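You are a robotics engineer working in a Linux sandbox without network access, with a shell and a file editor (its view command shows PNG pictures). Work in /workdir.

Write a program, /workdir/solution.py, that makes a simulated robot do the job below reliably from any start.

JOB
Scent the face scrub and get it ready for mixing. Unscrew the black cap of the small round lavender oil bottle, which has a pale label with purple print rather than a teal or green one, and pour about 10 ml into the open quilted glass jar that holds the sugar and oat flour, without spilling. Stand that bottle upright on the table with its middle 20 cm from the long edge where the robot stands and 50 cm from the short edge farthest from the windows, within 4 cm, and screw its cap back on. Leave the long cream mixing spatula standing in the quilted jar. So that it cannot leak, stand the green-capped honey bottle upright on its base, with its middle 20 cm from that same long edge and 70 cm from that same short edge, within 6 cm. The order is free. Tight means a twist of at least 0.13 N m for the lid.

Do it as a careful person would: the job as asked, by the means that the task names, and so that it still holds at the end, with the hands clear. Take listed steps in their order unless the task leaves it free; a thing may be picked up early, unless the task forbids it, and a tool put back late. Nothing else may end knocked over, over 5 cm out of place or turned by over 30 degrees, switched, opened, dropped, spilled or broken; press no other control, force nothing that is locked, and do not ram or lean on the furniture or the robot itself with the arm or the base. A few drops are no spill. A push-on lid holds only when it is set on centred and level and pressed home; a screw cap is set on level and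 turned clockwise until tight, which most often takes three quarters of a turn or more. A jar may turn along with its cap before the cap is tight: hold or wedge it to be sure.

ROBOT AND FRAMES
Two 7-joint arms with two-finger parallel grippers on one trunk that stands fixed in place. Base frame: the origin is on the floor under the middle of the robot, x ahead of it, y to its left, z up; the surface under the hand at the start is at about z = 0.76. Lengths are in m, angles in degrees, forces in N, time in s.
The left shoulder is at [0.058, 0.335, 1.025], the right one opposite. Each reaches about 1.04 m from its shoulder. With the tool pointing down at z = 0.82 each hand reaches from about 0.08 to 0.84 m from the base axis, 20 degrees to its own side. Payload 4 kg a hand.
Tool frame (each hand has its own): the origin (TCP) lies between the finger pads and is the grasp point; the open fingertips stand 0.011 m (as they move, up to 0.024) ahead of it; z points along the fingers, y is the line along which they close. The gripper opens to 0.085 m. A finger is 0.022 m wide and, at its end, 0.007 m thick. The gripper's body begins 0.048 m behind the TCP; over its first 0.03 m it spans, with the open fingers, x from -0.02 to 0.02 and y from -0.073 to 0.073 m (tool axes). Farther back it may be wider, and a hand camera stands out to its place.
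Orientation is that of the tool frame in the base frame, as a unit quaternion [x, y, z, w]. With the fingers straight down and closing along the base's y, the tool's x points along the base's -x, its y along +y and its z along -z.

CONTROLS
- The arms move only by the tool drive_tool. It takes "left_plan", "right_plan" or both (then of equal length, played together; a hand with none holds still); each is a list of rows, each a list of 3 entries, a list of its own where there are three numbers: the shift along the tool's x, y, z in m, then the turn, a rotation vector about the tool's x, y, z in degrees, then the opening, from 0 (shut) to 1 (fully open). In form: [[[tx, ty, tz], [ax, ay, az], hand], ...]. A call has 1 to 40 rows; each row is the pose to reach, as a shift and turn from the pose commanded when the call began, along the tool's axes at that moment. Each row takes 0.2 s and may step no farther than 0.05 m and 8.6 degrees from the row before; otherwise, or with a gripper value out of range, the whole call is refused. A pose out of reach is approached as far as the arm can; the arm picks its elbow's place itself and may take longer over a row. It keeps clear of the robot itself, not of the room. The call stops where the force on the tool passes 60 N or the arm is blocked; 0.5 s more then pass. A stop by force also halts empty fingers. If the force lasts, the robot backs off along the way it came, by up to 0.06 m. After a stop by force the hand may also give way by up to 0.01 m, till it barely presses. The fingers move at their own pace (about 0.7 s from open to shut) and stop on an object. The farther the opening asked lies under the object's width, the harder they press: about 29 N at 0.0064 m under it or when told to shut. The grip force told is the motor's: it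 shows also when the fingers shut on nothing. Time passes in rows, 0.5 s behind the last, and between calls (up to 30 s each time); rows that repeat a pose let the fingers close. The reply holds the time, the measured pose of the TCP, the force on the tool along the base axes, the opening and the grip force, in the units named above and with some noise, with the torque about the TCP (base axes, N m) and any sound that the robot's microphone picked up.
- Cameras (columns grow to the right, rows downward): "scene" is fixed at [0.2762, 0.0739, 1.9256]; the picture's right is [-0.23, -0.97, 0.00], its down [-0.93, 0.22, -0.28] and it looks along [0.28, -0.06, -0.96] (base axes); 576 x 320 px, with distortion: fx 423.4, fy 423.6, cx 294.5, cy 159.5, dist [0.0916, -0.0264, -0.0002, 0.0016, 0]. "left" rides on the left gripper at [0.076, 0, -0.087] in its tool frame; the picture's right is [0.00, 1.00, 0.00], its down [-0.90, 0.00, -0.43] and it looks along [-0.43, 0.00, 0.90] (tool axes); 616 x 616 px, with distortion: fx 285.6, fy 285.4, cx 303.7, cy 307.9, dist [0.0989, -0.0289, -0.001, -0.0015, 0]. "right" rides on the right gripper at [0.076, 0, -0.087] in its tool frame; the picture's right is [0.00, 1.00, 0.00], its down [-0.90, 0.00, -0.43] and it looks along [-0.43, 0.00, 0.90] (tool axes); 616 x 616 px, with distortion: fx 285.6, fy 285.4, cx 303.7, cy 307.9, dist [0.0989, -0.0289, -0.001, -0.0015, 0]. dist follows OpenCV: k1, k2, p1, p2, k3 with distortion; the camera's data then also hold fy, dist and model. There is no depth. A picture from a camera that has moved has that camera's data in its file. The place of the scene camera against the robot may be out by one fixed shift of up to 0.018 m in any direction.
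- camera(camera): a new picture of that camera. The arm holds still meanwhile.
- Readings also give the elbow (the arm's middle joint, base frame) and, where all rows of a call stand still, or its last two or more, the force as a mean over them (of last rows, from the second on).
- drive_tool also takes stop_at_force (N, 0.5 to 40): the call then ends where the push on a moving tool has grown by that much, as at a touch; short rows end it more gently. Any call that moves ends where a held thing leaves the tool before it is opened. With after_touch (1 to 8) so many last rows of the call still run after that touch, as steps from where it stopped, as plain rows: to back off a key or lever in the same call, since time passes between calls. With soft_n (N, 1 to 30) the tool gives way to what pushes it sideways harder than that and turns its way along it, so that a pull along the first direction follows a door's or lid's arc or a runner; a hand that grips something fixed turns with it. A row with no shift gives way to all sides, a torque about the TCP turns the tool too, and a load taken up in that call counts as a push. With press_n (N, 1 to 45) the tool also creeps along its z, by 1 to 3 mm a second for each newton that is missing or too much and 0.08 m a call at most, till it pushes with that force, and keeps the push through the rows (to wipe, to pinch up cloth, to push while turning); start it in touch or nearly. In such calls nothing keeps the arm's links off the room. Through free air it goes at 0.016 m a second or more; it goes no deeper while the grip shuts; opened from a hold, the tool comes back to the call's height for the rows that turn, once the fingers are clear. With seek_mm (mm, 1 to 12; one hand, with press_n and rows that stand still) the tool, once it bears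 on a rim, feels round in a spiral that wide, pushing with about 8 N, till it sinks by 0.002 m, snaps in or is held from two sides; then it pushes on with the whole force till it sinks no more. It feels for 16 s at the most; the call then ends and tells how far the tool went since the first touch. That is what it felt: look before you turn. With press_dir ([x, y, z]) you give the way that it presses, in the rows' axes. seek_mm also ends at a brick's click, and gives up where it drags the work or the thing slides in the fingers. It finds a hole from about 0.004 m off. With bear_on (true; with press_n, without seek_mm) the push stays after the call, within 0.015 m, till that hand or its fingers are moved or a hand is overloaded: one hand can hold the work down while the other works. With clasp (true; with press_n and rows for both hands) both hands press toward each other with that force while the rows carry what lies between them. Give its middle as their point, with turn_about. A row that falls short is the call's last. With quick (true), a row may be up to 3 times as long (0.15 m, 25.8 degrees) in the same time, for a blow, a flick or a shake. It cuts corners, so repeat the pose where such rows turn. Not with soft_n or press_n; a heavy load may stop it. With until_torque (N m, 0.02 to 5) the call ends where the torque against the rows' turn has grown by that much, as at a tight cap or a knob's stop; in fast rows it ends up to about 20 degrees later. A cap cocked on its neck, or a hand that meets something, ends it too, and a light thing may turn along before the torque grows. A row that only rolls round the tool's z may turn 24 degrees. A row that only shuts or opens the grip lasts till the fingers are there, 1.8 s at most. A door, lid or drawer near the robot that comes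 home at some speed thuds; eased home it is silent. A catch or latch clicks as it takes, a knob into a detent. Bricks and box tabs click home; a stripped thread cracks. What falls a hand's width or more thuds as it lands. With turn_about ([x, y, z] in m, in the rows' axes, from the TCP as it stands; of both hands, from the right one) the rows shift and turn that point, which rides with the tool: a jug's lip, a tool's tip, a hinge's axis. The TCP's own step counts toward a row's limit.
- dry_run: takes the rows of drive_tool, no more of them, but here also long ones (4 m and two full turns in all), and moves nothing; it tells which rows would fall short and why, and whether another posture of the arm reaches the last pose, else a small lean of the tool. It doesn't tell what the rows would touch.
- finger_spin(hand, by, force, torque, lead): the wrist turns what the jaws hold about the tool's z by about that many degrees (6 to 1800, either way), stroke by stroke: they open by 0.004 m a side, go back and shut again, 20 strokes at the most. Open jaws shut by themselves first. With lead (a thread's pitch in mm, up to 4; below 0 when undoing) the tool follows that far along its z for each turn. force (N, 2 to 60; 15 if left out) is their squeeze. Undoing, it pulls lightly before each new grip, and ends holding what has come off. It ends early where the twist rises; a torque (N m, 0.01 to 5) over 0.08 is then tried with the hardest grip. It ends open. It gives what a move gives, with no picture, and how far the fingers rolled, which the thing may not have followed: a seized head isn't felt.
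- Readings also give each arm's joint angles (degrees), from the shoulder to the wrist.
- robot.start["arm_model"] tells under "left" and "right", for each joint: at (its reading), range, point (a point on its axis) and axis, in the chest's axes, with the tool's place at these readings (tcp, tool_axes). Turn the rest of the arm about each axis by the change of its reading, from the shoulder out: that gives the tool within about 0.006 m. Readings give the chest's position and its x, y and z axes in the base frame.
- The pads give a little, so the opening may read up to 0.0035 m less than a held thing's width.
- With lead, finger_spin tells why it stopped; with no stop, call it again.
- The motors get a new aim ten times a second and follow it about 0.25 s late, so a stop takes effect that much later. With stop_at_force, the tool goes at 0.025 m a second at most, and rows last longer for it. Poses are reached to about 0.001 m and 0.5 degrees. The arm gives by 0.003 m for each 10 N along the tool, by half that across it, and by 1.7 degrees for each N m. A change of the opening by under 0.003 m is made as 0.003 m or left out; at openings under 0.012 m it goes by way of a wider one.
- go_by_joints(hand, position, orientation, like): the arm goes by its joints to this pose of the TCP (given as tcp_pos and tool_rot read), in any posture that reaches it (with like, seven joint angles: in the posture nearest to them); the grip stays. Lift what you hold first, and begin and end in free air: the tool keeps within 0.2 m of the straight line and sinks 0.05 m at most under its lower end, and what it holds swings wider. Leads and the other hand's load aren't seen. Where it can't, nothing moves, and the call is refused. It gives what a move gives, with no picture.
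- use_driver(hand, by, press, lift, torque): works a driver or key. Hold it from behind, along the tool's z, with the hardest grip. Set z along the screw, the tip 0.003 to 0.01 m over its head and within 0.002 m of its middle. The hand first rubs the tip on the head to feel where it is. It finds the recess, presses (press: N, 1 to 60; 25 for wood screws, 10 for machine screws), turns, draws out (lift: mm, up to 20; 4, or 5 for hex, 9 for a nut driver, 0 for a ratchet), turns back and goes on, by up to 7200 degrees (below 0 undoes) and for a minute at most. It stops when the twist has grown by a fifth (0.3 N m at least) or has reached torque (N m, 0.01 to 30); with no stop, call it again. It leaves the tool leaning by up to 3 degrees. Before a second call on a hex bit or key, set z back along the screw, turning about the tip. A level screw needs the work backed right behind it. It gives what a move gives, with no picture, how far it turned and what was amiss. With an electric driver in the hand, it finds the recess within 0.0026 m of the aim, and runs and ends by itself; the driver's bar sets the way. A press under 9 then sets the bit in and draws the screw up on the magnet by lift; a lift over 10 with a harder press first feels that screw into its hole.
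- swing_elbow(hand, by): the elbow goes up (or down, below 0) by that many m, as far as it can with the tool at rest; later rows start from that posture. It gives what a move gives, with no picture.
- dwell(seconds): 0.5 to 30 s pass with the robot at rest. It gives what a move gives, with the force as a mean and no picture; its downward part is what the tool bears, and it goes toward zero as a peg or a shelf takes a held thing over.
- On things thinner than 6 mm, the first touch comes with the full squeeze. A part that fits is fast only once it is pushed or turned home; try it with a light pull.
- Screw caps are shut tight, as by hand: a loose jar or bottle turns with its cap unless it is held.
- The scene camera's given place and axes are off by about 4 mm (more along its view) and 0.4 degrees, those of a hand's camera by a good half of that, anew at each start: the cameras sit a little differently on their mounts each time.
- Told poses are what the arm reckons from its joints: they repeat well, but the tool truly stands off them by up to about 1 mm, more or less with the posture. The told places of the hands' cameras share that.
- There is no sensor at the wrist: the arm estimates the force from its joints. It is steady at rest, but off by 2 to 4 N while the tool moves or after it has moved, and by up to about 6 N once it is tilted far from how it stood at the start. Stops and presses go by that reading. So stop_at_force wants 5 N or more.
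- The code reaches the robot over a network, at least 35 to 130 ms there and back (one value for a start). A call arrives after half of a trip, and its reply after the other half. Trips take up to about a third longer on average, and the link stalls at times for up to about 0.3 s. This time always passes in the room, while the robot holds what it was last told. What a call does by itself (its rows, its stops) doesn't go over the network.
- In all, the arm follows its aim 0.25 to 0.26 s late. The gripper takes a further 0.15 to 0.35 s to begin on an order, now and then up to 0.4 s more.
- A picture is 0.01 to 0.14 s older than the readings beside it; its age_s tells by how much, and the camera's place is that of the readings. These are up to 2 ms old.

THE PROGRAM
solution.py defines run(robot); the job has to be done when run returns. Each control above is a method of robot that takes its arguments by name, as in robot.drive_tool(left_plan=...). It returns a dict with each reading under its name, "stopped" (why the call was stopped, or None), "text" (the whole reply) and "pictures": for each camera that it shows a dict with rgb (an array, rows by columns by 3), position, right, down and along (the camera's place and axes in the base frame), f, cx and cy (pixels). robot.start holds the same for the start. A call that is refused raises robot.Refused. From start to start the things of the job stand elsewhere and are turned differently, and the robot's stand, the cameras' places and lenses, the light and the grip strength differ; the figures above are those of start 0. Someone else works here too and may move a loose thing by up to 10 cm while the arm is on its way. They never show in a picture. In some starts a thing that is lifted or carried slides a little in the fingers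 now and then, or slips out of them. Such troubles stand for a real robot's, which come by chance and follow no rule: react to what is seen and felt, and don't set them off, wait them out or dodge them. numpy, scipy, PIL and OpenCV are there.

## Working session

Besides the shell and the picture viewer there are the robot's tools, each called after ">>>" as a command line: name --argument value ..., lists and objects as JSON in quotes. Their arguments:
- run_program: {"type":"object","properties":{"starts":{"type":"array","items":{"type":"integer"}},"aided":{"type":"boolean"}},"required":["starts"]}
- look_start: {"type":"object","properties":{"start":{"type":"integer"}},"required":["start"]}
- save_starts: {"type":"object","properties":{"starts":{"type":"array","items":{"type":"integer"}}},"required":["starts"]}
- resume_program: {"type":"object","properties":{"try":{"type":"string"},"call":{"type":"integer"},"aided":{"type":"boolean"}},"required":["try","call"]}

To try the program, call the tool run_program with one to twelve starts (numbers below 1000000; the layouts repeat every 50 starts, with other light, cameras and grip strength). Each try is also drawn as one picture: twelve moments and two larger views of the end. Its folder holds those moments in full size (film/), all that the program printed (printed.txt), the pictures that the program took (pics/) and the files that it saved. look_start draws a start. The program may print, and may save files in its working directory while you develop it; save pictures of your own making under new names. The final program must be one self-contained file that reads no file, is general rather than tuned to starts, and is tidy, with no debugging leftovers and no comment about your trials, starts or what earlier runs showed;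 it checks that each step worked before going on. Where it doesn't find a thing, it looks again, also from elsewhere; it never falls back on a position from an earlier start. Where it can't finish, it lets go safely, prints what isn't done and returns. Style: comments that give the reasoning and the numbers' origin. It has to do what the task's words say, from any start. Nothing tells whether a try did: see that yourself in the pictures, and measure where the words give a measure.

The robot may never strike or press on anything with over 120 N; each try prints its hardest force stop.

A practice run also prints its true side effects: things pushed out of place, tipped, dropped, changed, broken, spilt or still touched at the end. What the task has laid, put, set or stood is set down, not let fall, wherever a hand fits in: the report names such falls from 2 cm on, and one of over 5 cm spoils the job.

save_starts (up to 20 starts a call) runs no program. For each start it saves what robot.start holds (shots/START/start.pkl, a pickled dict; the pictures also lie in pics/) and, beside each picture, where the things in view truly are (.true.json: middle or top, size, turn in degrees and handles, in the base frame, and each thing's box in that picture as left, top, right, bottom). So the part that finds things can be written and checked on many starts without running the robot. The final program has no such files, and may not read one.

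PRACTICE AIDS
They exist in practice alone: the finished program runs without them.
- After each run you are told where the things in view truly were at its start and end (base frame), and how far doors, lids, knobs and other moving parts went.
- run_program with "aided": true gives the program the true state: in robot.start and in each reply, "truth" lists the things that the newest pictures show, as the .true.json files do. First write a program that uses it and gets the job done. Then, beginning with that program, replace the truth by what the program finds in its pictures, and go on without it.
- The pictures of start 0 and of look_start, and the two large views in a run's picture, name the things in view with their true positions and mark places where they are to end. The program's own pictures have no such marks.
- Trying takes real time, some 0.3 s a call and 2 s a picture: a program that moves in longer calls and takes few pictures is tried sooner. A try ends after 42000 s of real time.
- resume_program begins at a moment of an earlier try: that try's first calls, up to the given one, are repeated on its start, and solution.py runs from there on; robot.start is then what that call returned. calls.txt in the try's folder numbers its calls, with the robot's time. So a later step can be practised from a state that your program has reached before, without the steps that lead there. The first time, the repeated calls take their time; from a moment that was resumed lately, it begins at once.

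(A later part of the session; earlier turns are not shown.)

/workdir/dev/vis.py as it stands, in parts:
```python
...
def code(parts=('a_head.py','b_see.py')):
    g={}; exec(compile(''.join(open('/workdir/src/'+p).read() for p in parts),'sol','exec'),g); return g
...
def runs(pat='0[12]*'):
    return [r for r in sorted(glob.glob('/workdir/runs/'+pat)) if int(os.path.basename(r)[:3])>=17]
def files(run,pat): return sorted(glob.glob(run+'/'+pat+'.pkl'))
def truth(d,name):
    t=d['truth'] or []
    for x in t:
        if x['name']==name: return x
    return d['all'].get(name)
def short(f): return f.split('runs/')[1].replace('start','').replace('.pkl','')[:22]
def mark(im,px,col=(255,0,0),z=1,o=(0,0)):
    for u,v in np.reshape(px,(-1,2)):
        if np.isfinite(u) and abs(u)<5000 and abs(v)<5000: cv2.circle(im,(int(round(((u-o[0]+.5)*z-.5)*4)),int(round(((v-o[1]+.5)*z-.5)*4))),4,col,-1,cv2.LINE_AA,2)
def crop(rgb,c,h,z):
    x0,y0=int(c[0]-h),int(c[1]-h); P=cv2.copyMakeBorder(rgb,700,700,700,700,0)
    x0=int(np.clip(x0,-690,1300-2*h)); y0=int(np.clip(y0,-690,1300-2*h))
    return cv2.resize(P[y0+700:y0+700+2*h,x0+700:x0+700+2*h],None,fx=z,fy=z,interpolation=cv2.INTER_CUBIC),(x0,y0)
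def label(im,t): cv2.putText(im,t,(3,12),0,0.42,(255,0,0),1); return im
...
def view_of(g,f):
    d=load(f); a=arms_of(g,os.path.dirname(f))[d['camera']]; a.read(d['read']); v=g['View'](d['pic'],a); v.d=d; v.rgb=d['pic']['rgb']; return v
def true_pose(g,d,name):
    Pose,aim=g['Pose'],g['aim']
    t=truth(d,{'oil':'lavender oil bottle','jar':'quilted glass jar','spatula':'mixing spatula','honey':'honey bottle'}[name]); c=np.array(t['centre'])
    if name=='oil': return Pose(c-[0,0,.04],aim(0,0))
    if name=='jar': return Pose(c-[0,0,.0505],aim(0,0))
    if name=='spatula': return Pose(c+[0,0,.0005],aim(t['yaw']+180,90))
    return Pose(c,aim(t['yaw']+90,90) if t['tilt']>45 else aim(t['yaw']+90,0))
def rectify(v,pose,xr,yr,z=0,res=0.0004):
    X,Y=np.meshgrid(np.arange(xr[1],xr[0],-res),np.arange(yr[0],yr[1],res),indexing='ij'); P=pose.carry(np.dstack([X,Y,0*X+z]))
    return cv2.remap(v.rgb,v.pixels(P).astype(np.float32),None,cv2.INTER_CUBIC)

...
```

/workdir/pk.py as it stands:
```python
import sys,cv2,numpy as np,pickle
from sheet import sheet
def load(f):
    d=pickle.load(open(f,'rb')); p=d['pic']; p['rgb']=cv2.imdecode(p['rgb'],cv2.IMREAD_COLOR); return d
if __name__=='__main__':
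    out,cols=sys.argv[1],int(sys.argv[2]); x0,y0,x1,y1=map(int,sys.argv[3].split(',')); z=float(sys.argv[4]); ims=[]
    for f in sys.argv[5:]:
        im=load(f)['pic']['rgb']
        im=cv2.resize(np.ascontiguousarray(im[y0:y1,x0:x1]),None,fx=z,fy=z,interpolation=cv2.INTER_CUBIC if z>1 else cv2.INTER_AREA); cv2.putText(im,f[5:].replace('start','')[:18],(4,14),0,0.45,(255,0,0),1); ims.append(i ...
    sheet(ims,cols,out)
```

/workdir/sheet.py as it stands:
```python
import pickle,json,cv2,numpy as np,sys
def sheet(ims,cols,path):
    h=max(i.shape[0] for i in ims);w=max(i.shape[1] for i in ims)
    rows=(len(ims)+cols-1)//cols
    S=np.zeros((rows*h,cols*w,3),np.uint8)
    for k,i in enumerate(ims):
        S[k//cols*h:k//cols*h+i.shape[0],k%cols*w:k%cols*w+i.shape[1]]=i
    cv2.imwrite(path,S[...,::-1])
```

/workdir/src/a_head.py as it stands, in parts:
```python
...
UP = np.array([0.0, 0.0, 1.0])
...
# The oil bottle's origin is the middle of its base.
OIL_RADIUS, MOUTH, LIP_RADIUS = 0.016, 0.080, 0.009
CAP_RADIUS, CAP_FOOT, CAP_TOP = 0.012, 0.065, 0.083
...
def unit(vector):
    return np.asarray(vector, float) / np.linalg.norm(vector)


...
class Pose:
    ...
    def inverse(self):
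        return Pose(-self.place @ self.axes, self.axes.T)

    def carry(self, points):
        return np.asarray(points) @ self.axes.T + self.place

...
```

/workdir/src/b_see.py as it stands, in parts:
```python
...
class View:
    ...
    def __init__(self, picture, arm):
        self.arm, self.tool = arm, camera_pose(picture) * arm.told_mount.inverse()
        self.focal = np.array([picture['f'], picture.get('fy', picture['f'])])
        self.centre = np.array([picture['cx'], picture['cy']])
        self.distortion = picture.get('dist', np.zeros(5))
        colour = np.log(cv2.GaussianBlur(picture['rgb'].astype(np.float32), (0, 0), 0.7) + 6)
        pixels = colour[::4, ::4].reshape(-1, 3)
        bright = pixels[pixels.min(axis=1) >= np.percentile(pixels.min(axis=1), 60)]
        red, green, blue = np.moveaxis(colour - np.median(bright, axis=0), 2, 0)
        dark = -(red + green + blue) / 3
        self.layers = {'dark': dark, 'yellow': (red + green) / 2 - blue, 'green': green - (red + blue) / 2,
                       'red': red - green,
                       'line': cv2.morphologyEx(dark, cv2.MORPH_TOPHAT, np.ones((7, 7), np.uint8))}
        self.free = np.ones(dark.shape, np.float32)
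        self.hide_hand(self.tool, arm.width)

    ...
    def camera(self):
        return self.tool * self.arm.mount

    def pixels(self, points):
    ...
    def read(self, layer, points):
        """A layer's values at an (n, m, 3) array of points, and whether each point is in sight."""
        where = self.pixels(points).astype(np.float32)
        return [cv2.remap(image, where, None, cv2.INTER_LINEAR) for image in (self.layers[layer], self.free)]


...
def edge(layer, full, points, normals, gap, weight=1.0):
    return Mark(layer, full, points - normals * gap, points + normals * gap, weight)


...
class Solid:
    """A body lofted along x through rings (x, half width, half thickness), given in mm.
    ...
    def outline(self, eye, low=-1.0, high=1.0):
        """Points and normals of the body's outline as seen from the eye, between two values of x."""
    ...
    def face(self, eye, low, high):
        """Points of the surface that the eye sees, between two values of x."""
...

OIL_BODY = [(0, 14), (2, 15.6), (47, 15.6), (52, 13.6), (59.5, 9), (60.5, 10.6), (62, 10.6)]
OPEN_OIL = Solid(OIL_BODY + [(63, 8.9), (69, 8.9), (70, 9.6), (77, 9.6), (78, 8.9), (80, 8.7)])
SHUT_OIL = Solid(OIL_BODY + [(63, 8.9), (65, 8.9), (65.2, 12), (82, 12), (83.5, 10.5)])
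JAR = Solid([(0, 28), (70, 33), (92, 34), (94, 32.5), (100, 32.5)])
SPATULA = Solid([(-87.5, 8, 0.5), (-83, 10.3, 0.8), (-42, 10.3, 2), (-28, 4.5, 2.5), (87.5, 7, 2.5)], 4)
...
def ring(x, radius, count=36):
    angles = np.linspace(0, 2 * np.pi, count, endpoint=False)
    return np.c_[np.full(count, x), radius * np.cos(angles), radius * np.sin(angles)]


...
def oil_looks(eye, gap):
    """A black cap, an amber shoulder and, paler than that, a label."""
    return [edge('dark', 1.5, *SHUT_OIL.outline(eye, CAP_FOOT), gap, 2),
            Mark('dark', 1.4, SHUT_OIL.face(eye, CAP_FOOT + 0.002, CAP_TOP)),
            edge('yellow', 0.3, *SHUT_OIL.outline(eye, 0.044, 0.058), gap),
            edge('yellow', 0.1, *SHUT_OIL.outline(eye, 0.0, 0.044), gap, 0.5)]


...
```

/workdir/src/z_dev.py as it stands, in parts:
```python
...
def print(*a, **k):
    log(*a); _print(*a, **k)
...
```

View /workdir/v/a.png

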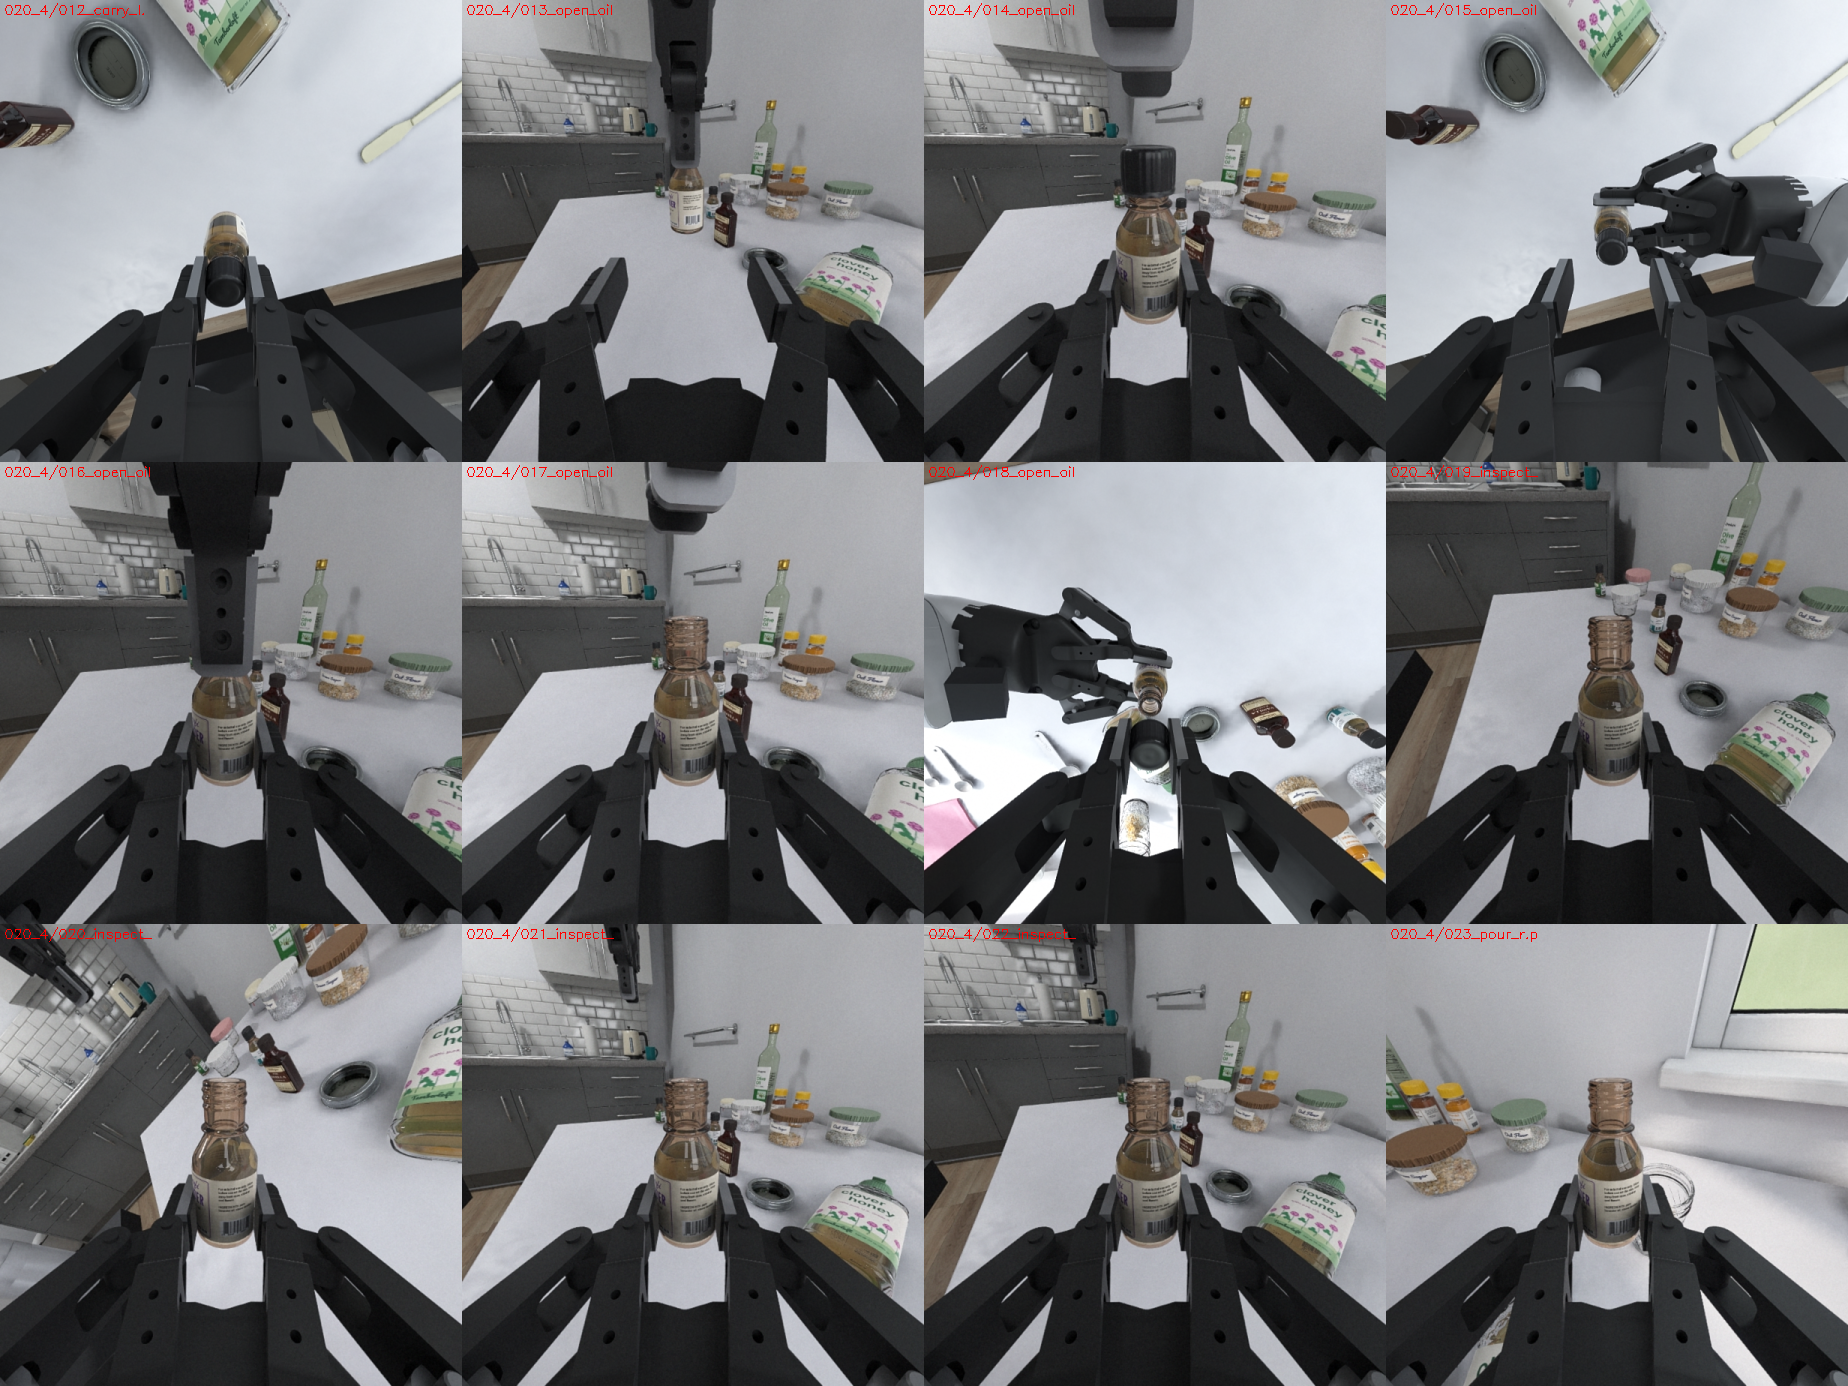

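```bash
cd /workdir; cat >> dev/vis.py <<'E'
def true_held(g,v):
    """bottle pose from truth centre, axis taken as the hand's x (holder views)"""
    t=truth(v.d,'lavender oil bottle'); ax=v.tool.axes
    return g['Pose'](np.array(t['centre'])-ax[:,0]*0.04,ax)
E
cat > t.py <<'E'
from dev.vis import *
g=code(); ims=[]; res=0.00012; xr=(-0.012,0.097); yr=(-0.022,0.022)
for tag,k,S in (('open_oil_r',0,'SHUT_OIL'),('open_oil_r',1,'SHUT_OIL'),('open_oil_r',3,'OPEN_OIL'),('inspect',0,'OPEN_OIL'),('inspect',4,'OPEN_OIL')):
    A=[];PP=[]
    for r in runs('020*'):
        fs=files(r,'*'+tag+'*')
        if len(fs)<=k: continue
        v=view_of(g,fs[k]); P=true_held(g,v); A.append(rectify(v,P,xr,yr,0,res).astype(np.float32))
        eye=P.inverse().carry(v.camera.place); PP.append((v.tool.inverse()*P).place)
    print(tag,k,len(A),(np.array(PP)*1000).round(1).tolist())
    im=np.clip(np.mean(A,0)*1.25,0,255).astype(np.uint8).copy()
    pts=g[S].outline(eye)[0]; pts=np.r_[pts,g['ring'](0.0435,0.0158,40)[25:36]]
    q=eye+(pts-eye)*(eye[2]/(eye[2]-pts[:,2]))[:,None]
    mark(im,np.c_[(q[:,1]-yr[0])/res,(xr[1]-q[:,0])/res])
    ims.append(im)
sheet(ims,5,'v/a.png')
E
python t.py
```

```text
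open_oil_r 0 11 [[-28.8, -1.3, 108.0], [-16.1, 0.7, 107.0], [-14.8, -2.3, 106.3], [-14.8, 1.7, 105.7], [-15.3, -0.1, 103.5], [-14.7, 0.5, 105.4], [-14.2, 0.8, 106.7], [-13.7, -0.2, 104.4], [-15.3, -0.5, 105.4], [-15.5, 1.1, 106.2], [-14.1, 1.2, 105.0]]
open_oil_r 1 11 [[-27.9, -0.7, 7.5], [-14.3, 0.6, 6.8], [-14.3, -1.2, 5.2], [-15.4, -0.7, 6.4], [-15.7, 0.1, 4.7], [-14.5, 1.4, 5.0], [-12.6, 0.4, 6.0], [-15.7, 1.3, 5.6], [-15.5, -0.8, 5.7], [-16.2, 1.1, 5.5], [-15.6, -0.1, 5.8]]
open_oil_r 3 11 [[-28.5, -0.5, 7.7], [-14.3, 0.8, 6.4], [-14.5, -1.1, 6.4], [-15.3, -1.2, 5.6], [-16.5, -0.3, 5.5], [-15.1, 1.0, 4.3], [-12.4, 0.3, 6.5], [-15.5, 0.7, 5.1], [-15.9, -0.7, 5.7], [-15.7, 0.8, 6.1], [-14.8, 0.1, 5.7]]
inspect 0 11 [[-28.2, -0.4, 7.9], [-14.6, 1.1, 5.8], [-14.2, -1.0, 5.3], [-15.6, -0.9, 5.9], [-17.4, 0.1, 5.2], [-14.5, 1.0, 4.2], [-13.2, -0.3, 5.9], [-15.8, 0.6, 5.4], [-15.4, -1.6, 5.5], [-16.8, 0.3, 5.4], [-15.2, -0.5, 5.0]]
inspect 4 9 [[-27.5, -0.8, 8.1], [-14.1, 0.7, 6.1], [-14.0, -0.9, 5.8], [-17.4, -0.5, 5.3], [-12.8, 0.6, 5.0], [-15.5, 1.2, 5.4], [-15.3, -1.5, 5.7], [-16.5, 0.9, 5.7], [-14.9, -0.4, 5.6]]
```

View /workdir/v/a.png

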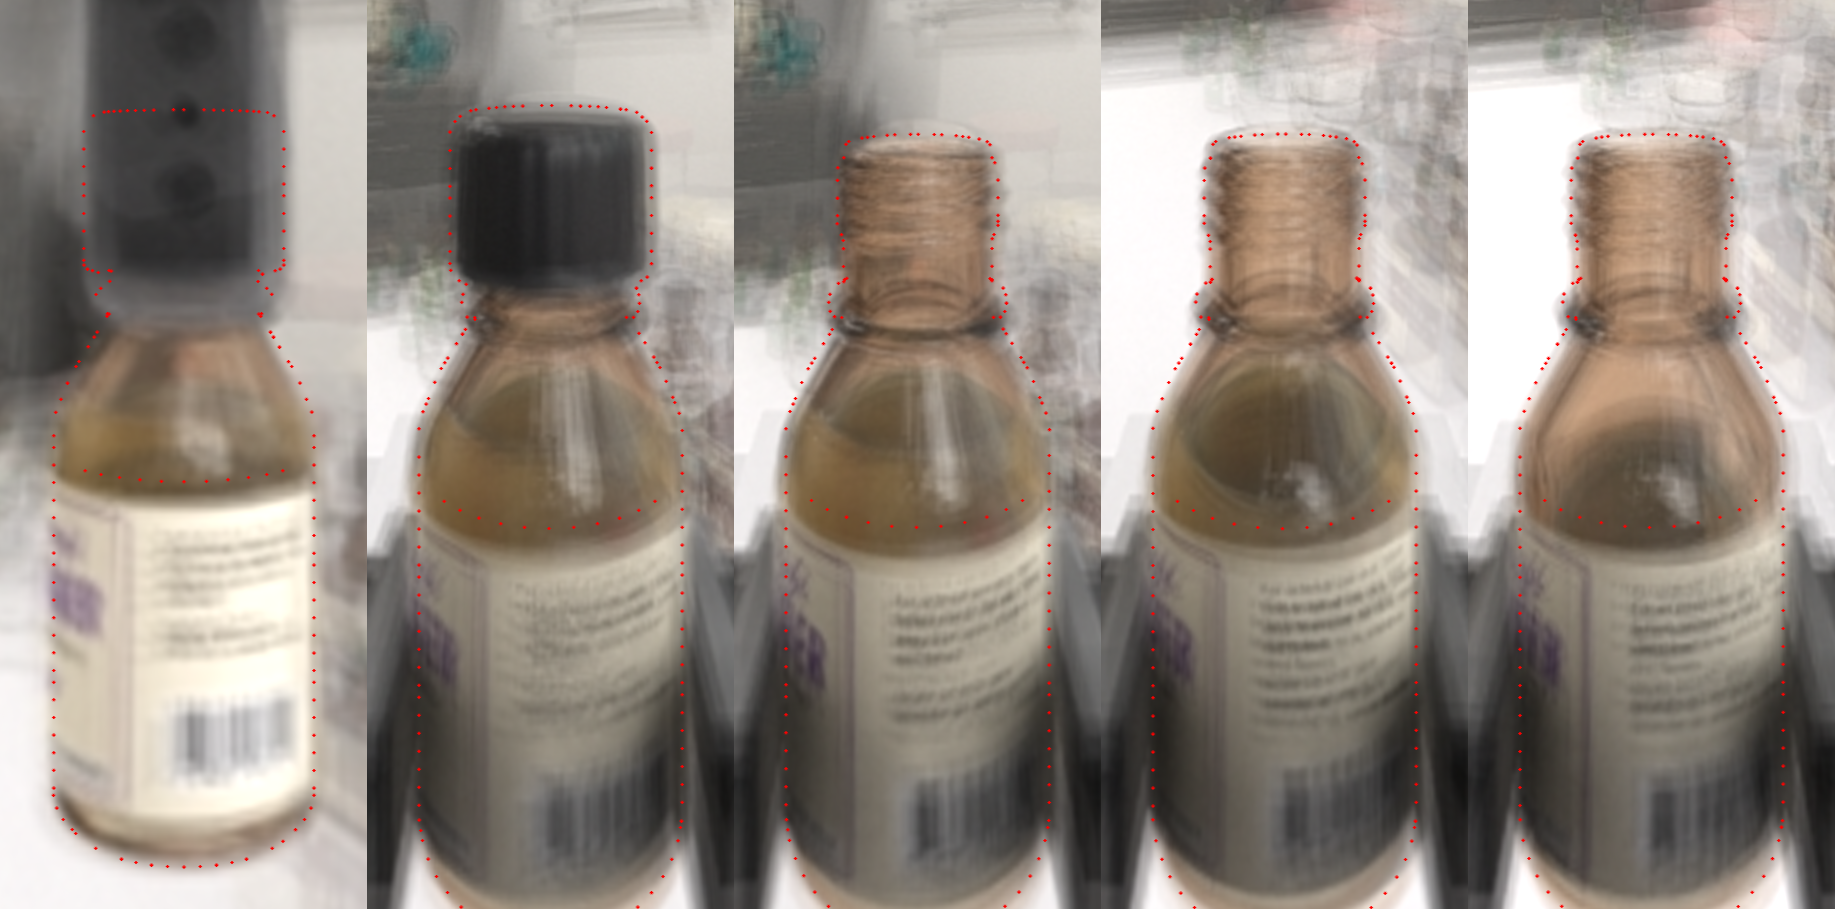

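```bash
cd /workdir; ls runs/019_start8/*.pkl | sed 's/.*\///' | tr '\n' ' '; python pk.py v/a.png 6 0,0,616,616 0.5 $(ls runs/019_start8/*.pkl | sed -n '24,59p')
```

```text
001_outlook_r.pkl 002_outlook_r.pkl 003_outlook_l.pkl 004_outlook_l.pkl 005_x_l.pkl 006_x_l.pkl 007_hover_over_l.pkl 008_take_l.pkl 009_carry_l.pkl 010_carry_l.pkl 011_carry_l.pkl 012_open_oil_r.pkl 013_open_oil_r.pkl 014_open_oil_l.pkl 015_open_oil_r.pkl 016_open_oil_r.pkl 017_open_oil_l.pkl 018_inspect_oil_r.pkl 019_inspect_oil_r.pkl 020_pour_r.pkl 021_pour_r.pkl 022_pour_r.pkl 023_pour_r.pkl 024_pour_r.pkl 025_inspect_oil_r.pkl 026_inspect_oil_r.pkl 027_close_oil_r.pkl 028_close_oil_l.pkl 029_close_oil_r.pkl 030_close_oil_r.pkl 031_close_oil_r.pkl 032_close_oil_r.pkl 033_carry_l.pkl 034_carry_l.pkl 035_carry_l.pkl 036_close_oil_l.pkl 037_hover_over_r.pkl 038_take_r.pkl 039_carry_r.pkl 040_carry_r.pkl 041_carry_r.pkl 042_carry_r.pkl 043_carry_r.pkl 044_do_spatula_r.pkl 045_hover_over_l.pkl 046_take_l.pkl 047_carry_l.pkl 048_carry_l.pkl 049_carry_l.pkl 050_shift_honey_l.pkl 051_hover_over_r.pkl 052_take_r.pkl 053_carry_r.pkl 054_carry_r.pkl 055_carry_r.pkl 056_carry_r.pkl 057_carry_r.pkl 058_carry_r.pkl 059_shift_honey_r.pkl 060_outlook_r.pkl 061_outlook_r.pkl 062_outlook_l.pkl 063_outlook_l.pkl 
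```

View /workdir/v/a.png

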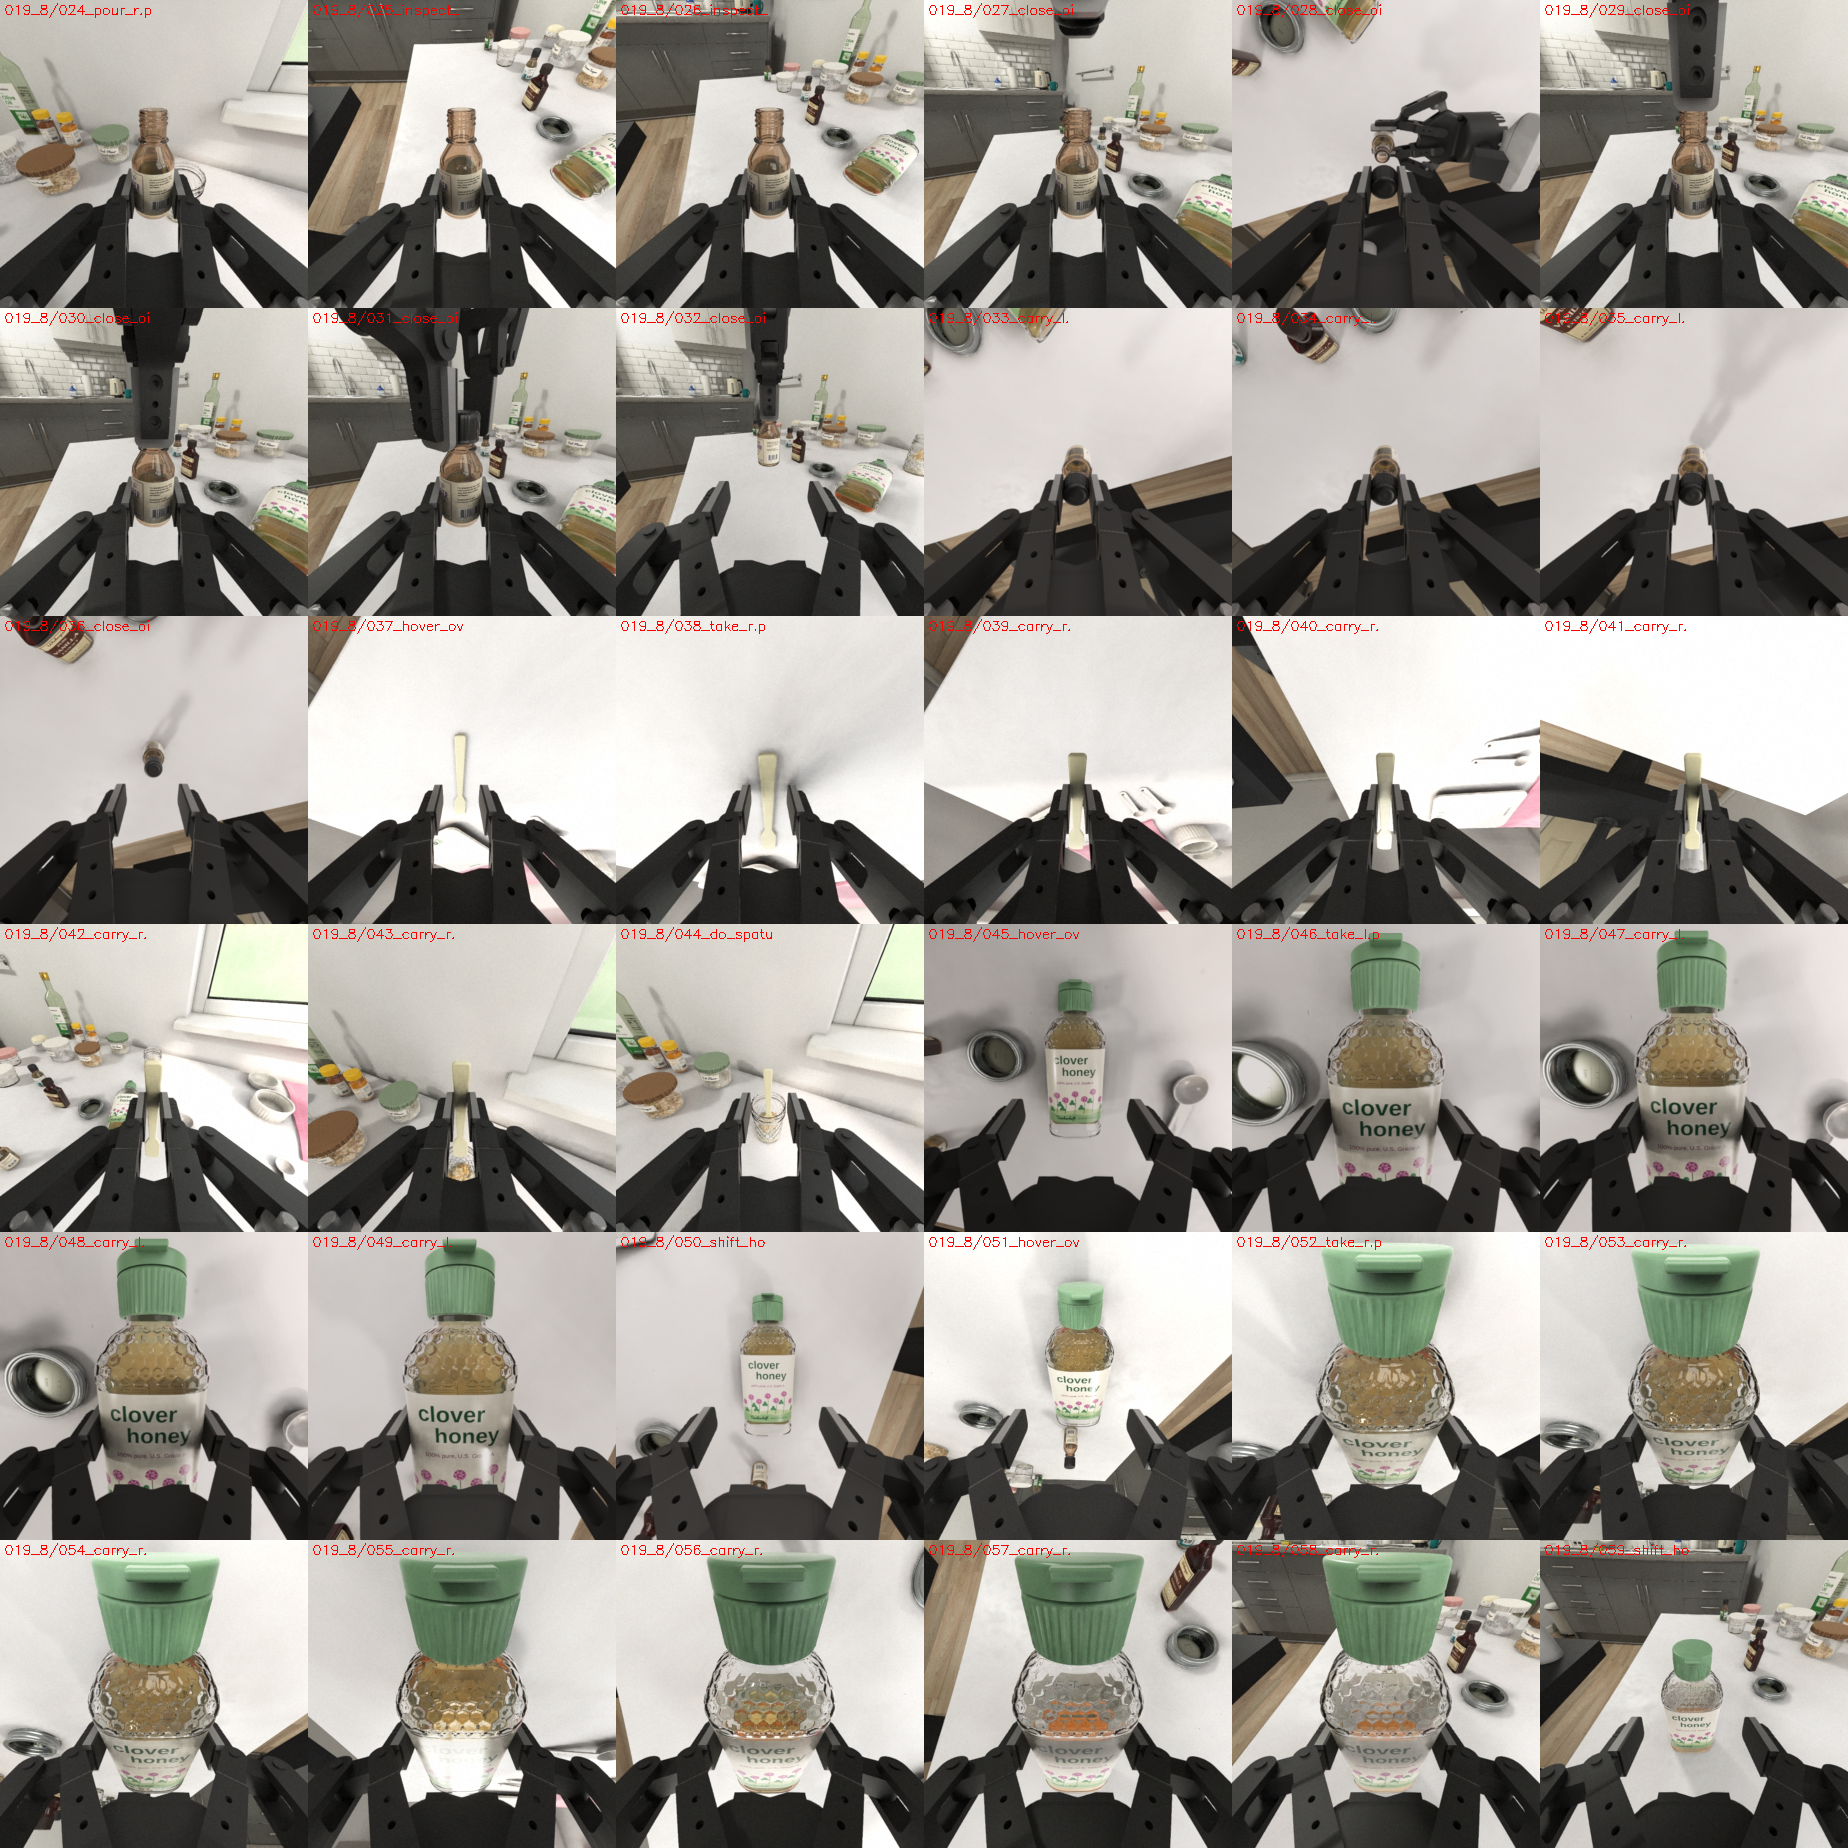

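```bash
cd /workdir; python - <<'E'
s=open('src/b_see.py').read()
i=s.index('OIL_BODY ='); j=s.index('JAR = Solid')
s=s[:i]+'''OIL_BODY = [(0.5, 13.5), (3, 15.7), (44, 15.7), (48, 14.7), (52, 12.6), (58, 9), (58.5, 10.4), (60.3, 10.4), (61, 8.8)]
OPEN_OIL = Solid(OIL_BODY + [(68, 8.8), (69, 9.4), (76, 9.4), (77, 8.8), (79, 8.7)])
SHUT_OIL = Solid(OIL_BODY + [(64, 8.8), (64.2, 11.7), (81, 11.7), (82.3, 10.3)])
'''+s[j:]
s=s.replace("""                       'red': red - green,
""","""                       'red': red - green, 'amber': red - blue,
""")
s=s.replace("SHUT_OIL.outline(eye, CAP_FOOT), gap, 2)","SHUT_OIL.outline(eye, 0.064), gap, 2)").replace("SHUT_OIL.face(eye, CAP_FOOT + 0.002, CAP_TOP)","SHUT_OIL.face(eye, 0.066, CAP_TOP)")
s+='''

def label_edge(eye, gap):
    """Where the pale label ends and the darker, browner glass begins; the background plays no part."""
    points = ring(LABEL_TOP, 0.0157, 90)
    points = points[points[:, 1:] @ unit(eye[1:]) > 0.007]
    return [edge(layer, 0.25, points, np.array([-1, 0, 0]), gap, 0.5) for layer in ('amber', 'dark')]


def hanging_looks(eye, gap):
    """The bottle under the hand that holds its cap."""
    return label_edge(eye, gap) + [edge('amber', 0.25, *SHUT_OIL.outline(eye, 0.042, 0.055), gap),
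                                   edge('amber', 0.15, *SHUT_OIL.outline(eye, -1, 0.042), gap)]


def held_looks(eye, gap):
    """The open bottle over the fingers that hold its body."""
    return label_edge(eye, gap) + [edge('amber', 0.25, *OPEN_OIL.outline(eye, low, high), gap, weight)
                                   for low, high, weight in ((0.042, 0.058, 1), (0.058, 0.0775, 1), (0.0775, 1, 0.5),
                                                             (-1, 0.003, 0.5))]
'''
open('src/b_see.py','w').write(s)
s=open('src/a_head.py').read()
s=s.replace("OIL_RADIUS, MOUTH, LIP_RADIUS = 0.016, 0.080, 0.009","OIL_RADIUS, LABEL_TOP, MOUTH, LIP_RADIUS = 0.016, 0.0415, 0.080, 0.009")
open('src/a_head.py','w').write(s)
E
cat > t.py <<'E'
from dev.vis import *
g=code(); Pose=g['Pose']; I=np.eye(6)
def fit(v,looks,P,fr):
    shifts=np.arange(-0.025,0.012,0.002); eye=P.inverse().carry(v.camera.place)
    pl=P.place+shifts[:,None]*P.axes[:,0]; sc=g['agreement']([v],[looks(eye,0.002)],pl,P.axes)
    return g['refine']([v],looks,Pose(pl[sc.argmax()],P.axes),fr,(0.002,0.001))
piv=np.r_[0,0,0.016*np.radians(900),0,900,0]
for r in runs('020*')+runs('01[89]*'):
    o=[]
    for tag,k,looks,z in (('open_oil_r',0,'hanging_looks',0.105),('open_oil_r',3,'held_looks',0.005),('inspect',0,'held_looks',0.005),('inspect',-4 if '020' in r else -2,'held_looks',0.005)):
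        fs=files(r,'*'+tag+'*')
        if len(fs)<=max(k,1): continue
        v=view_of(g,fs[k]); T=true_held(g,v); N=v.tool*Pose([-0.016,0,z],np.eye(3))
        s,P=fit(v,g[looks],N,[I[0],I[1]] if z>0.1 else [I[0],I[1],I[2]*2,piv])
        m=T.inverse().carry(P.carry([0.08,0,0]))-[0.08,0,0]
        o.append('%.2f %s p%4.1f'%(s,np.array2string(m*1000,precision=1,floatmode='fixed',suppress_small=True,sign=' '),g['turn_vector'](T.axes.T@P.axes)[1]))
    if o: print('%-8s'%short(r+'/'),' | '.join(o))
E
python t.py;  R='020*' python -m dev.tfind oil '00[89]*' near | cut -c1-50 | paste - -
```

```text
020_0/   0.77 [ 1.0  0.1 -3.0] p-0.0 | 0.68 [-0.2  0.1 -0.3] p-0.4 | 0.79 [ 1.7 -0.0 -3.7] p 1.4 | 0.76 [ 0.7  0.4 -3.1] p 0.7
020_11/  0.72 [ 0.5  0.1 -2.0] p 0.0 | 0.78 [-0.8 -1.2 -0.5] p-0.4 | 0.84 [ 0.0 -1.1 -0.2] p-0.5 | 0.80 [-0.5 -0.7 -1.6] p 0.7
020_12/  0.46 [-0.4  0.7 -1.3] p 0.0 | 0.78 [-1.5  1.1  0.7] p-2.2 | 0.70 [-1.5  0.8  0.9] p-1.4 | 0.71 [-1.6  0.7  0.1] p-1.1
020_13/  0.60 [-0.6  0.5 -0.6] p-0.0 | 0.74 [-2.0  0.8  2.3] p-2.0 | 0.82 [-0.4  1.1 -0.9] p-0.4 | 0.82 [-0.4  1.1 -0.9] p-0.4
020_14/  0.67 [ 0.1 -0.3  1.5] p-0.0 | 0.78 [-1.1 -0.1  1.7] p-1.6 | 0.80 [ 0.6 -0.5 -0.6] p 0.0 | 0.78 [ 0.6  0.1 -1.1] p 0.4
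020_15/  0.56 [-1.7 -2.7 -0.4] p 0.0 | 0.71 [-2.7 -1.8  2.1] p-2.2 | 0.81 [-1.3 -1.1 -1.3] p-0.7 | 0.81 [-1.3 -1.1 -1.3] p-0.7
020_16/  0.68 [-1.0  0.0 -1.7] p-0.0 | 0.81 [-1.9 -0.7 -2.7] p 0.0 | 0.86 [-1.2  0.3 -1.7] p-0.4 | 0.84 [-1.6 -0.6 -0.8] p 0.0
020_4/   0.73 [-0.2 -1.8  0.6] p 0.0 | 0.75 [-0.6 -1.1  2.0] p-0.9 | 0.80 [ 0.5 -1.0 -0.3] p-0.4 | 0.78 [ 0.1 -1.6  0.2] p-0.2
020_6/   0.78 [-0.9  1.3 -0.4] p-0.0 | 0.79 [-1.7  0.7  1.1] p-1.3 | 0.80 [-1.7  1.6 -0.3] p-0.5 | 0.76 [-1.8  1.5 -0.2] p-0.7
020_7/   0.58 [ 0.9 -1.1 -1.2] p-0.0 | 0.72 [-2.2 -1.2  3.1] p-2.2 | 0.78 [-0.5 -0.1  2.2] p-0.5 | 0.76 [-0.8 -1.1  1.1] p 0.2
020_9/   0.74 [-0.1 -0.4 -0.0] p 0.0 | 0.78 [-1.3 -0.5  1.7] p-1.8 | 0.82 [-0.4  0.5  1.2] p-0.7 | 0.78 [-0.7  0.0 -0.0] p-0.2
018_1/   0.75 [ 0.3  1.4 -4.6] p-0.0 | 0.63 [-1.9  1.9  1.0] p-1.4 | 0.56 [-1.1  0.9  3.0] p-4.3 | 0.54 [-4.1  1.5  1.4] p-1.1
018_3/   0.69 [-0.4 -0.5 -2.3] p-0.0 | 0.72 [-1.4 -0.2  0.3] p-1.3 | 0.84 [ 0.0  0.6 -1.4] p 0.2 | 0.83 [ 0.1 -0.2 -1.3] p-0.4
019_5/   0.76 [ 0.2  0.3 -1.6] p-0.0 | 0.62 [-3.9  1.1  4.2] p-2.5 | 0.76 [ 1.3  0.7 -3.0] p 0.7 | 0.68 [ 0.8  0.4 -0.8] p 0.2
019_8/   0.69 [-1.2 -1.9  0.8] p-0.0 | 0.81 [-0.7 -2.1  1.1] p-2.0 | 0.84 [ 0.3 -1.4  1.5] p-1.8 | 0.81 [ 0.0 -1.4  0.3] p-1.4
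020_0/008_hover_over_l true 0.45 e[ 2.  -1.2] a0.0	020_0/009_take_l       true 0.62 e[ 2.8 -2. ] a0.0
020_11/008_hover_over_ true 0.64 e[3.8 0.4] a0.0 |	020_11/009_take_l      true 0.77 e[ 2.8 -0.4] a0.0
020_12/008_hover_over_ true 0.54 e[3. 0.] a0.0 | f	020_12/009_take_l      true 0.70 e[2.8 0. ] a0.0 |
020_13/008_hover_over_ true 0.60 e[3.2 0. ] a0.0 |	020_13/009_take_l      true 0.77 e[ 1.2 -1.2] a0.0
020_14/008_hover_over_ true 0.56 e[3.  0.8] a0.0 |	020_14/009_take_l      true 0.73 e[0. 1.] a0.0 | f
020_15/008_hover_over_ true 0.55 e[0.6 0.8] a0.0 |	020_15/009_hover_over_ true 0.55 e[1.2 0.8] a0.0 |
020_16/008_hover_over_ true 0.65 e[ 0.  -1.2] a0.0	020_16/009_take_l      true 0.78 e[-1.2 -1.8] a0.0
020_4/008_hover_over_l true 0.59 e[2.  0.8] a0.0 |	020_4/009_take_l       true 0.77 e[-0.6  0. ] a0.0
020_6/008_hover_over_l true 0.60 e[ 3.8 -0.8] a0.0	020_6/009_take_l       true 0.78 e[ 3.  -1.2] a0.0
020_7/008_hover_over_l true 0.57 e[2.  1.2] a0.0 |	020_7/009_take_l       true 0.72 e[2.8 1.2] a0.0 |
020_9/008_hover_over_l true 0.61 e[3.  1.2] a0.0 |	020_9/009_take_l       true 0.78 e[1.6 0.8] a0.0 |
```

```bash
cd /workdir; cat > t.py <<'E'
from dev.vis import *
g=code(); K=g['KINDS']['oil'][0]; ims=[]
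for r in runs('020*')[:8]:
  for f in files(r,'00[89]*'):
    v=view_of(g,f); T=true_pose(g,v.d,'oil'); s,P=g['refine']([v],K.looks,T,np.eye(6)[1:3],(0.003,0.002,0.001))
    c=v.pixels(T.carry([0.06,0,0])); h=int(0.035*285/np.linalg.norm(T.carry([0.06,0,0])-v.camera.place)); z=220/(2*h)
    im,o=crop(v.rgb,c,h,z); im=cv2.resize(im,(220,220)); im=np.clip(im*1.3,0,255).astype(np.uint8)
    mark(im,v.pixels(T.carry(np.r_[g['ring'](0.0815,0.0117),g['ring'](0.003,0.0157,20)])),(0,255,0),z=z,o=o)
    ims.append(label(im,'%s %s'%(short(f)[4:10],((P.place-T.place)[:2]*1000).round(1))))
sheet(ims,8,'v/a.png')
E
python t.py
```

```text
(no output)
```

View /workdir/v/a.png

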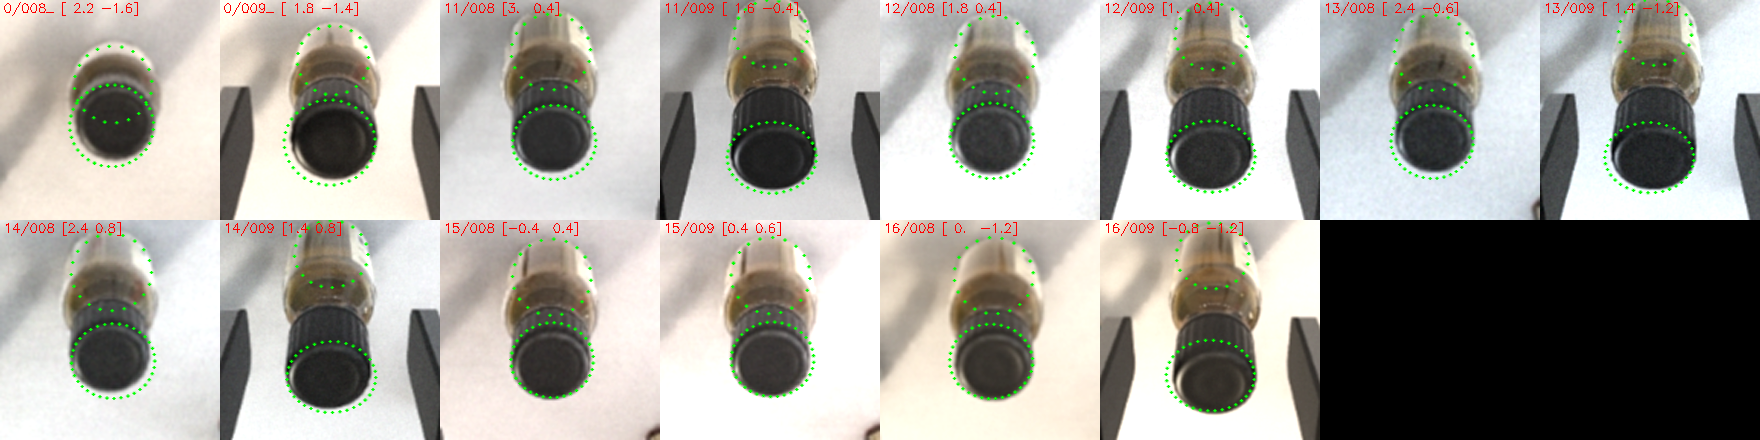

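```bash
cd /workdir; cat > t.py <<'E'
from dev.vis import *
g=code(); Pose=g['Pose']; I=np.eye(6); UP=g['UP']
piv=np.r_[0,0,0.016*np.radians(900),0,900,0]
R=g['OPEN_OIL'].rings
def rim(level,up,wall,angs):
    x=np.full(len(angs),level)
    for _ in range(10):
        r=np.interp(x,R[:6,0],R[:6,1])-wall
        x=0.5*x+0.5*(level-r*(up[1]*np.sin(angs)+up[2]*np.cos(angs))/up[0])
    return np.c_[x,r*np.sin(angs),r*np.cos(angs)]
ims=[]
for r in runs('020*')[:9]:
    for tag,k in (('inspect',0),('inspect',3),('inspect',4),('inspect',7)):
        fs=files(r,'*'+tag+'*')
        if len(fs)<=k: continue
        v=view_of(g,fs[k]); T=true_held(g,v)
        s,P=g['refine']([v],g['held_looks'],T,[I[0],I[1],I[2]*2,piv],(0.002,0.001))
        up=UP@P.axes; angs=np.radians(np.linspace(-60,60,25)); L=np.arange(0.02,0.06,0.0005); out=[]
        for lay in ('red','dark'):
            pts=np.array([rim(l,up,0.0012,angs) for l in L])
            a=v.read(lay,P.carry(pts+up*0.0012))[0]-v.read(lay,P.carry(pts-up*0.0012))[0]
            a=np.median(a,1)*(1 if lay=='red' else -0.4); out.append(a)
        a=out[0]+out[1]; b=L[a.argmax()]
        c=v.pixels(P.carry([0.047,0,0])); h=52; z=2
        im,o=crop(v.rgb,c,h,z); im=np.clip(im*1.3,0,255).astype(np.uint8)
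        mark(im,v.pixels(P.carry(rim(b,up,0.0012,np.radians(np.arange(0,360,15))))),(0,255,0),z=z,o=o)
        ims.append(label(im,'%s %.1f %.1f %.1f %.2f'%(short(fs[k])[4:6],b*1000,L[out[0].argmax()]*1000,L[out[1].argmax()]*1000,a.max())))
sheet(ims,8,'v/a.png')
E
python t.py
```

```text
(no output)
```

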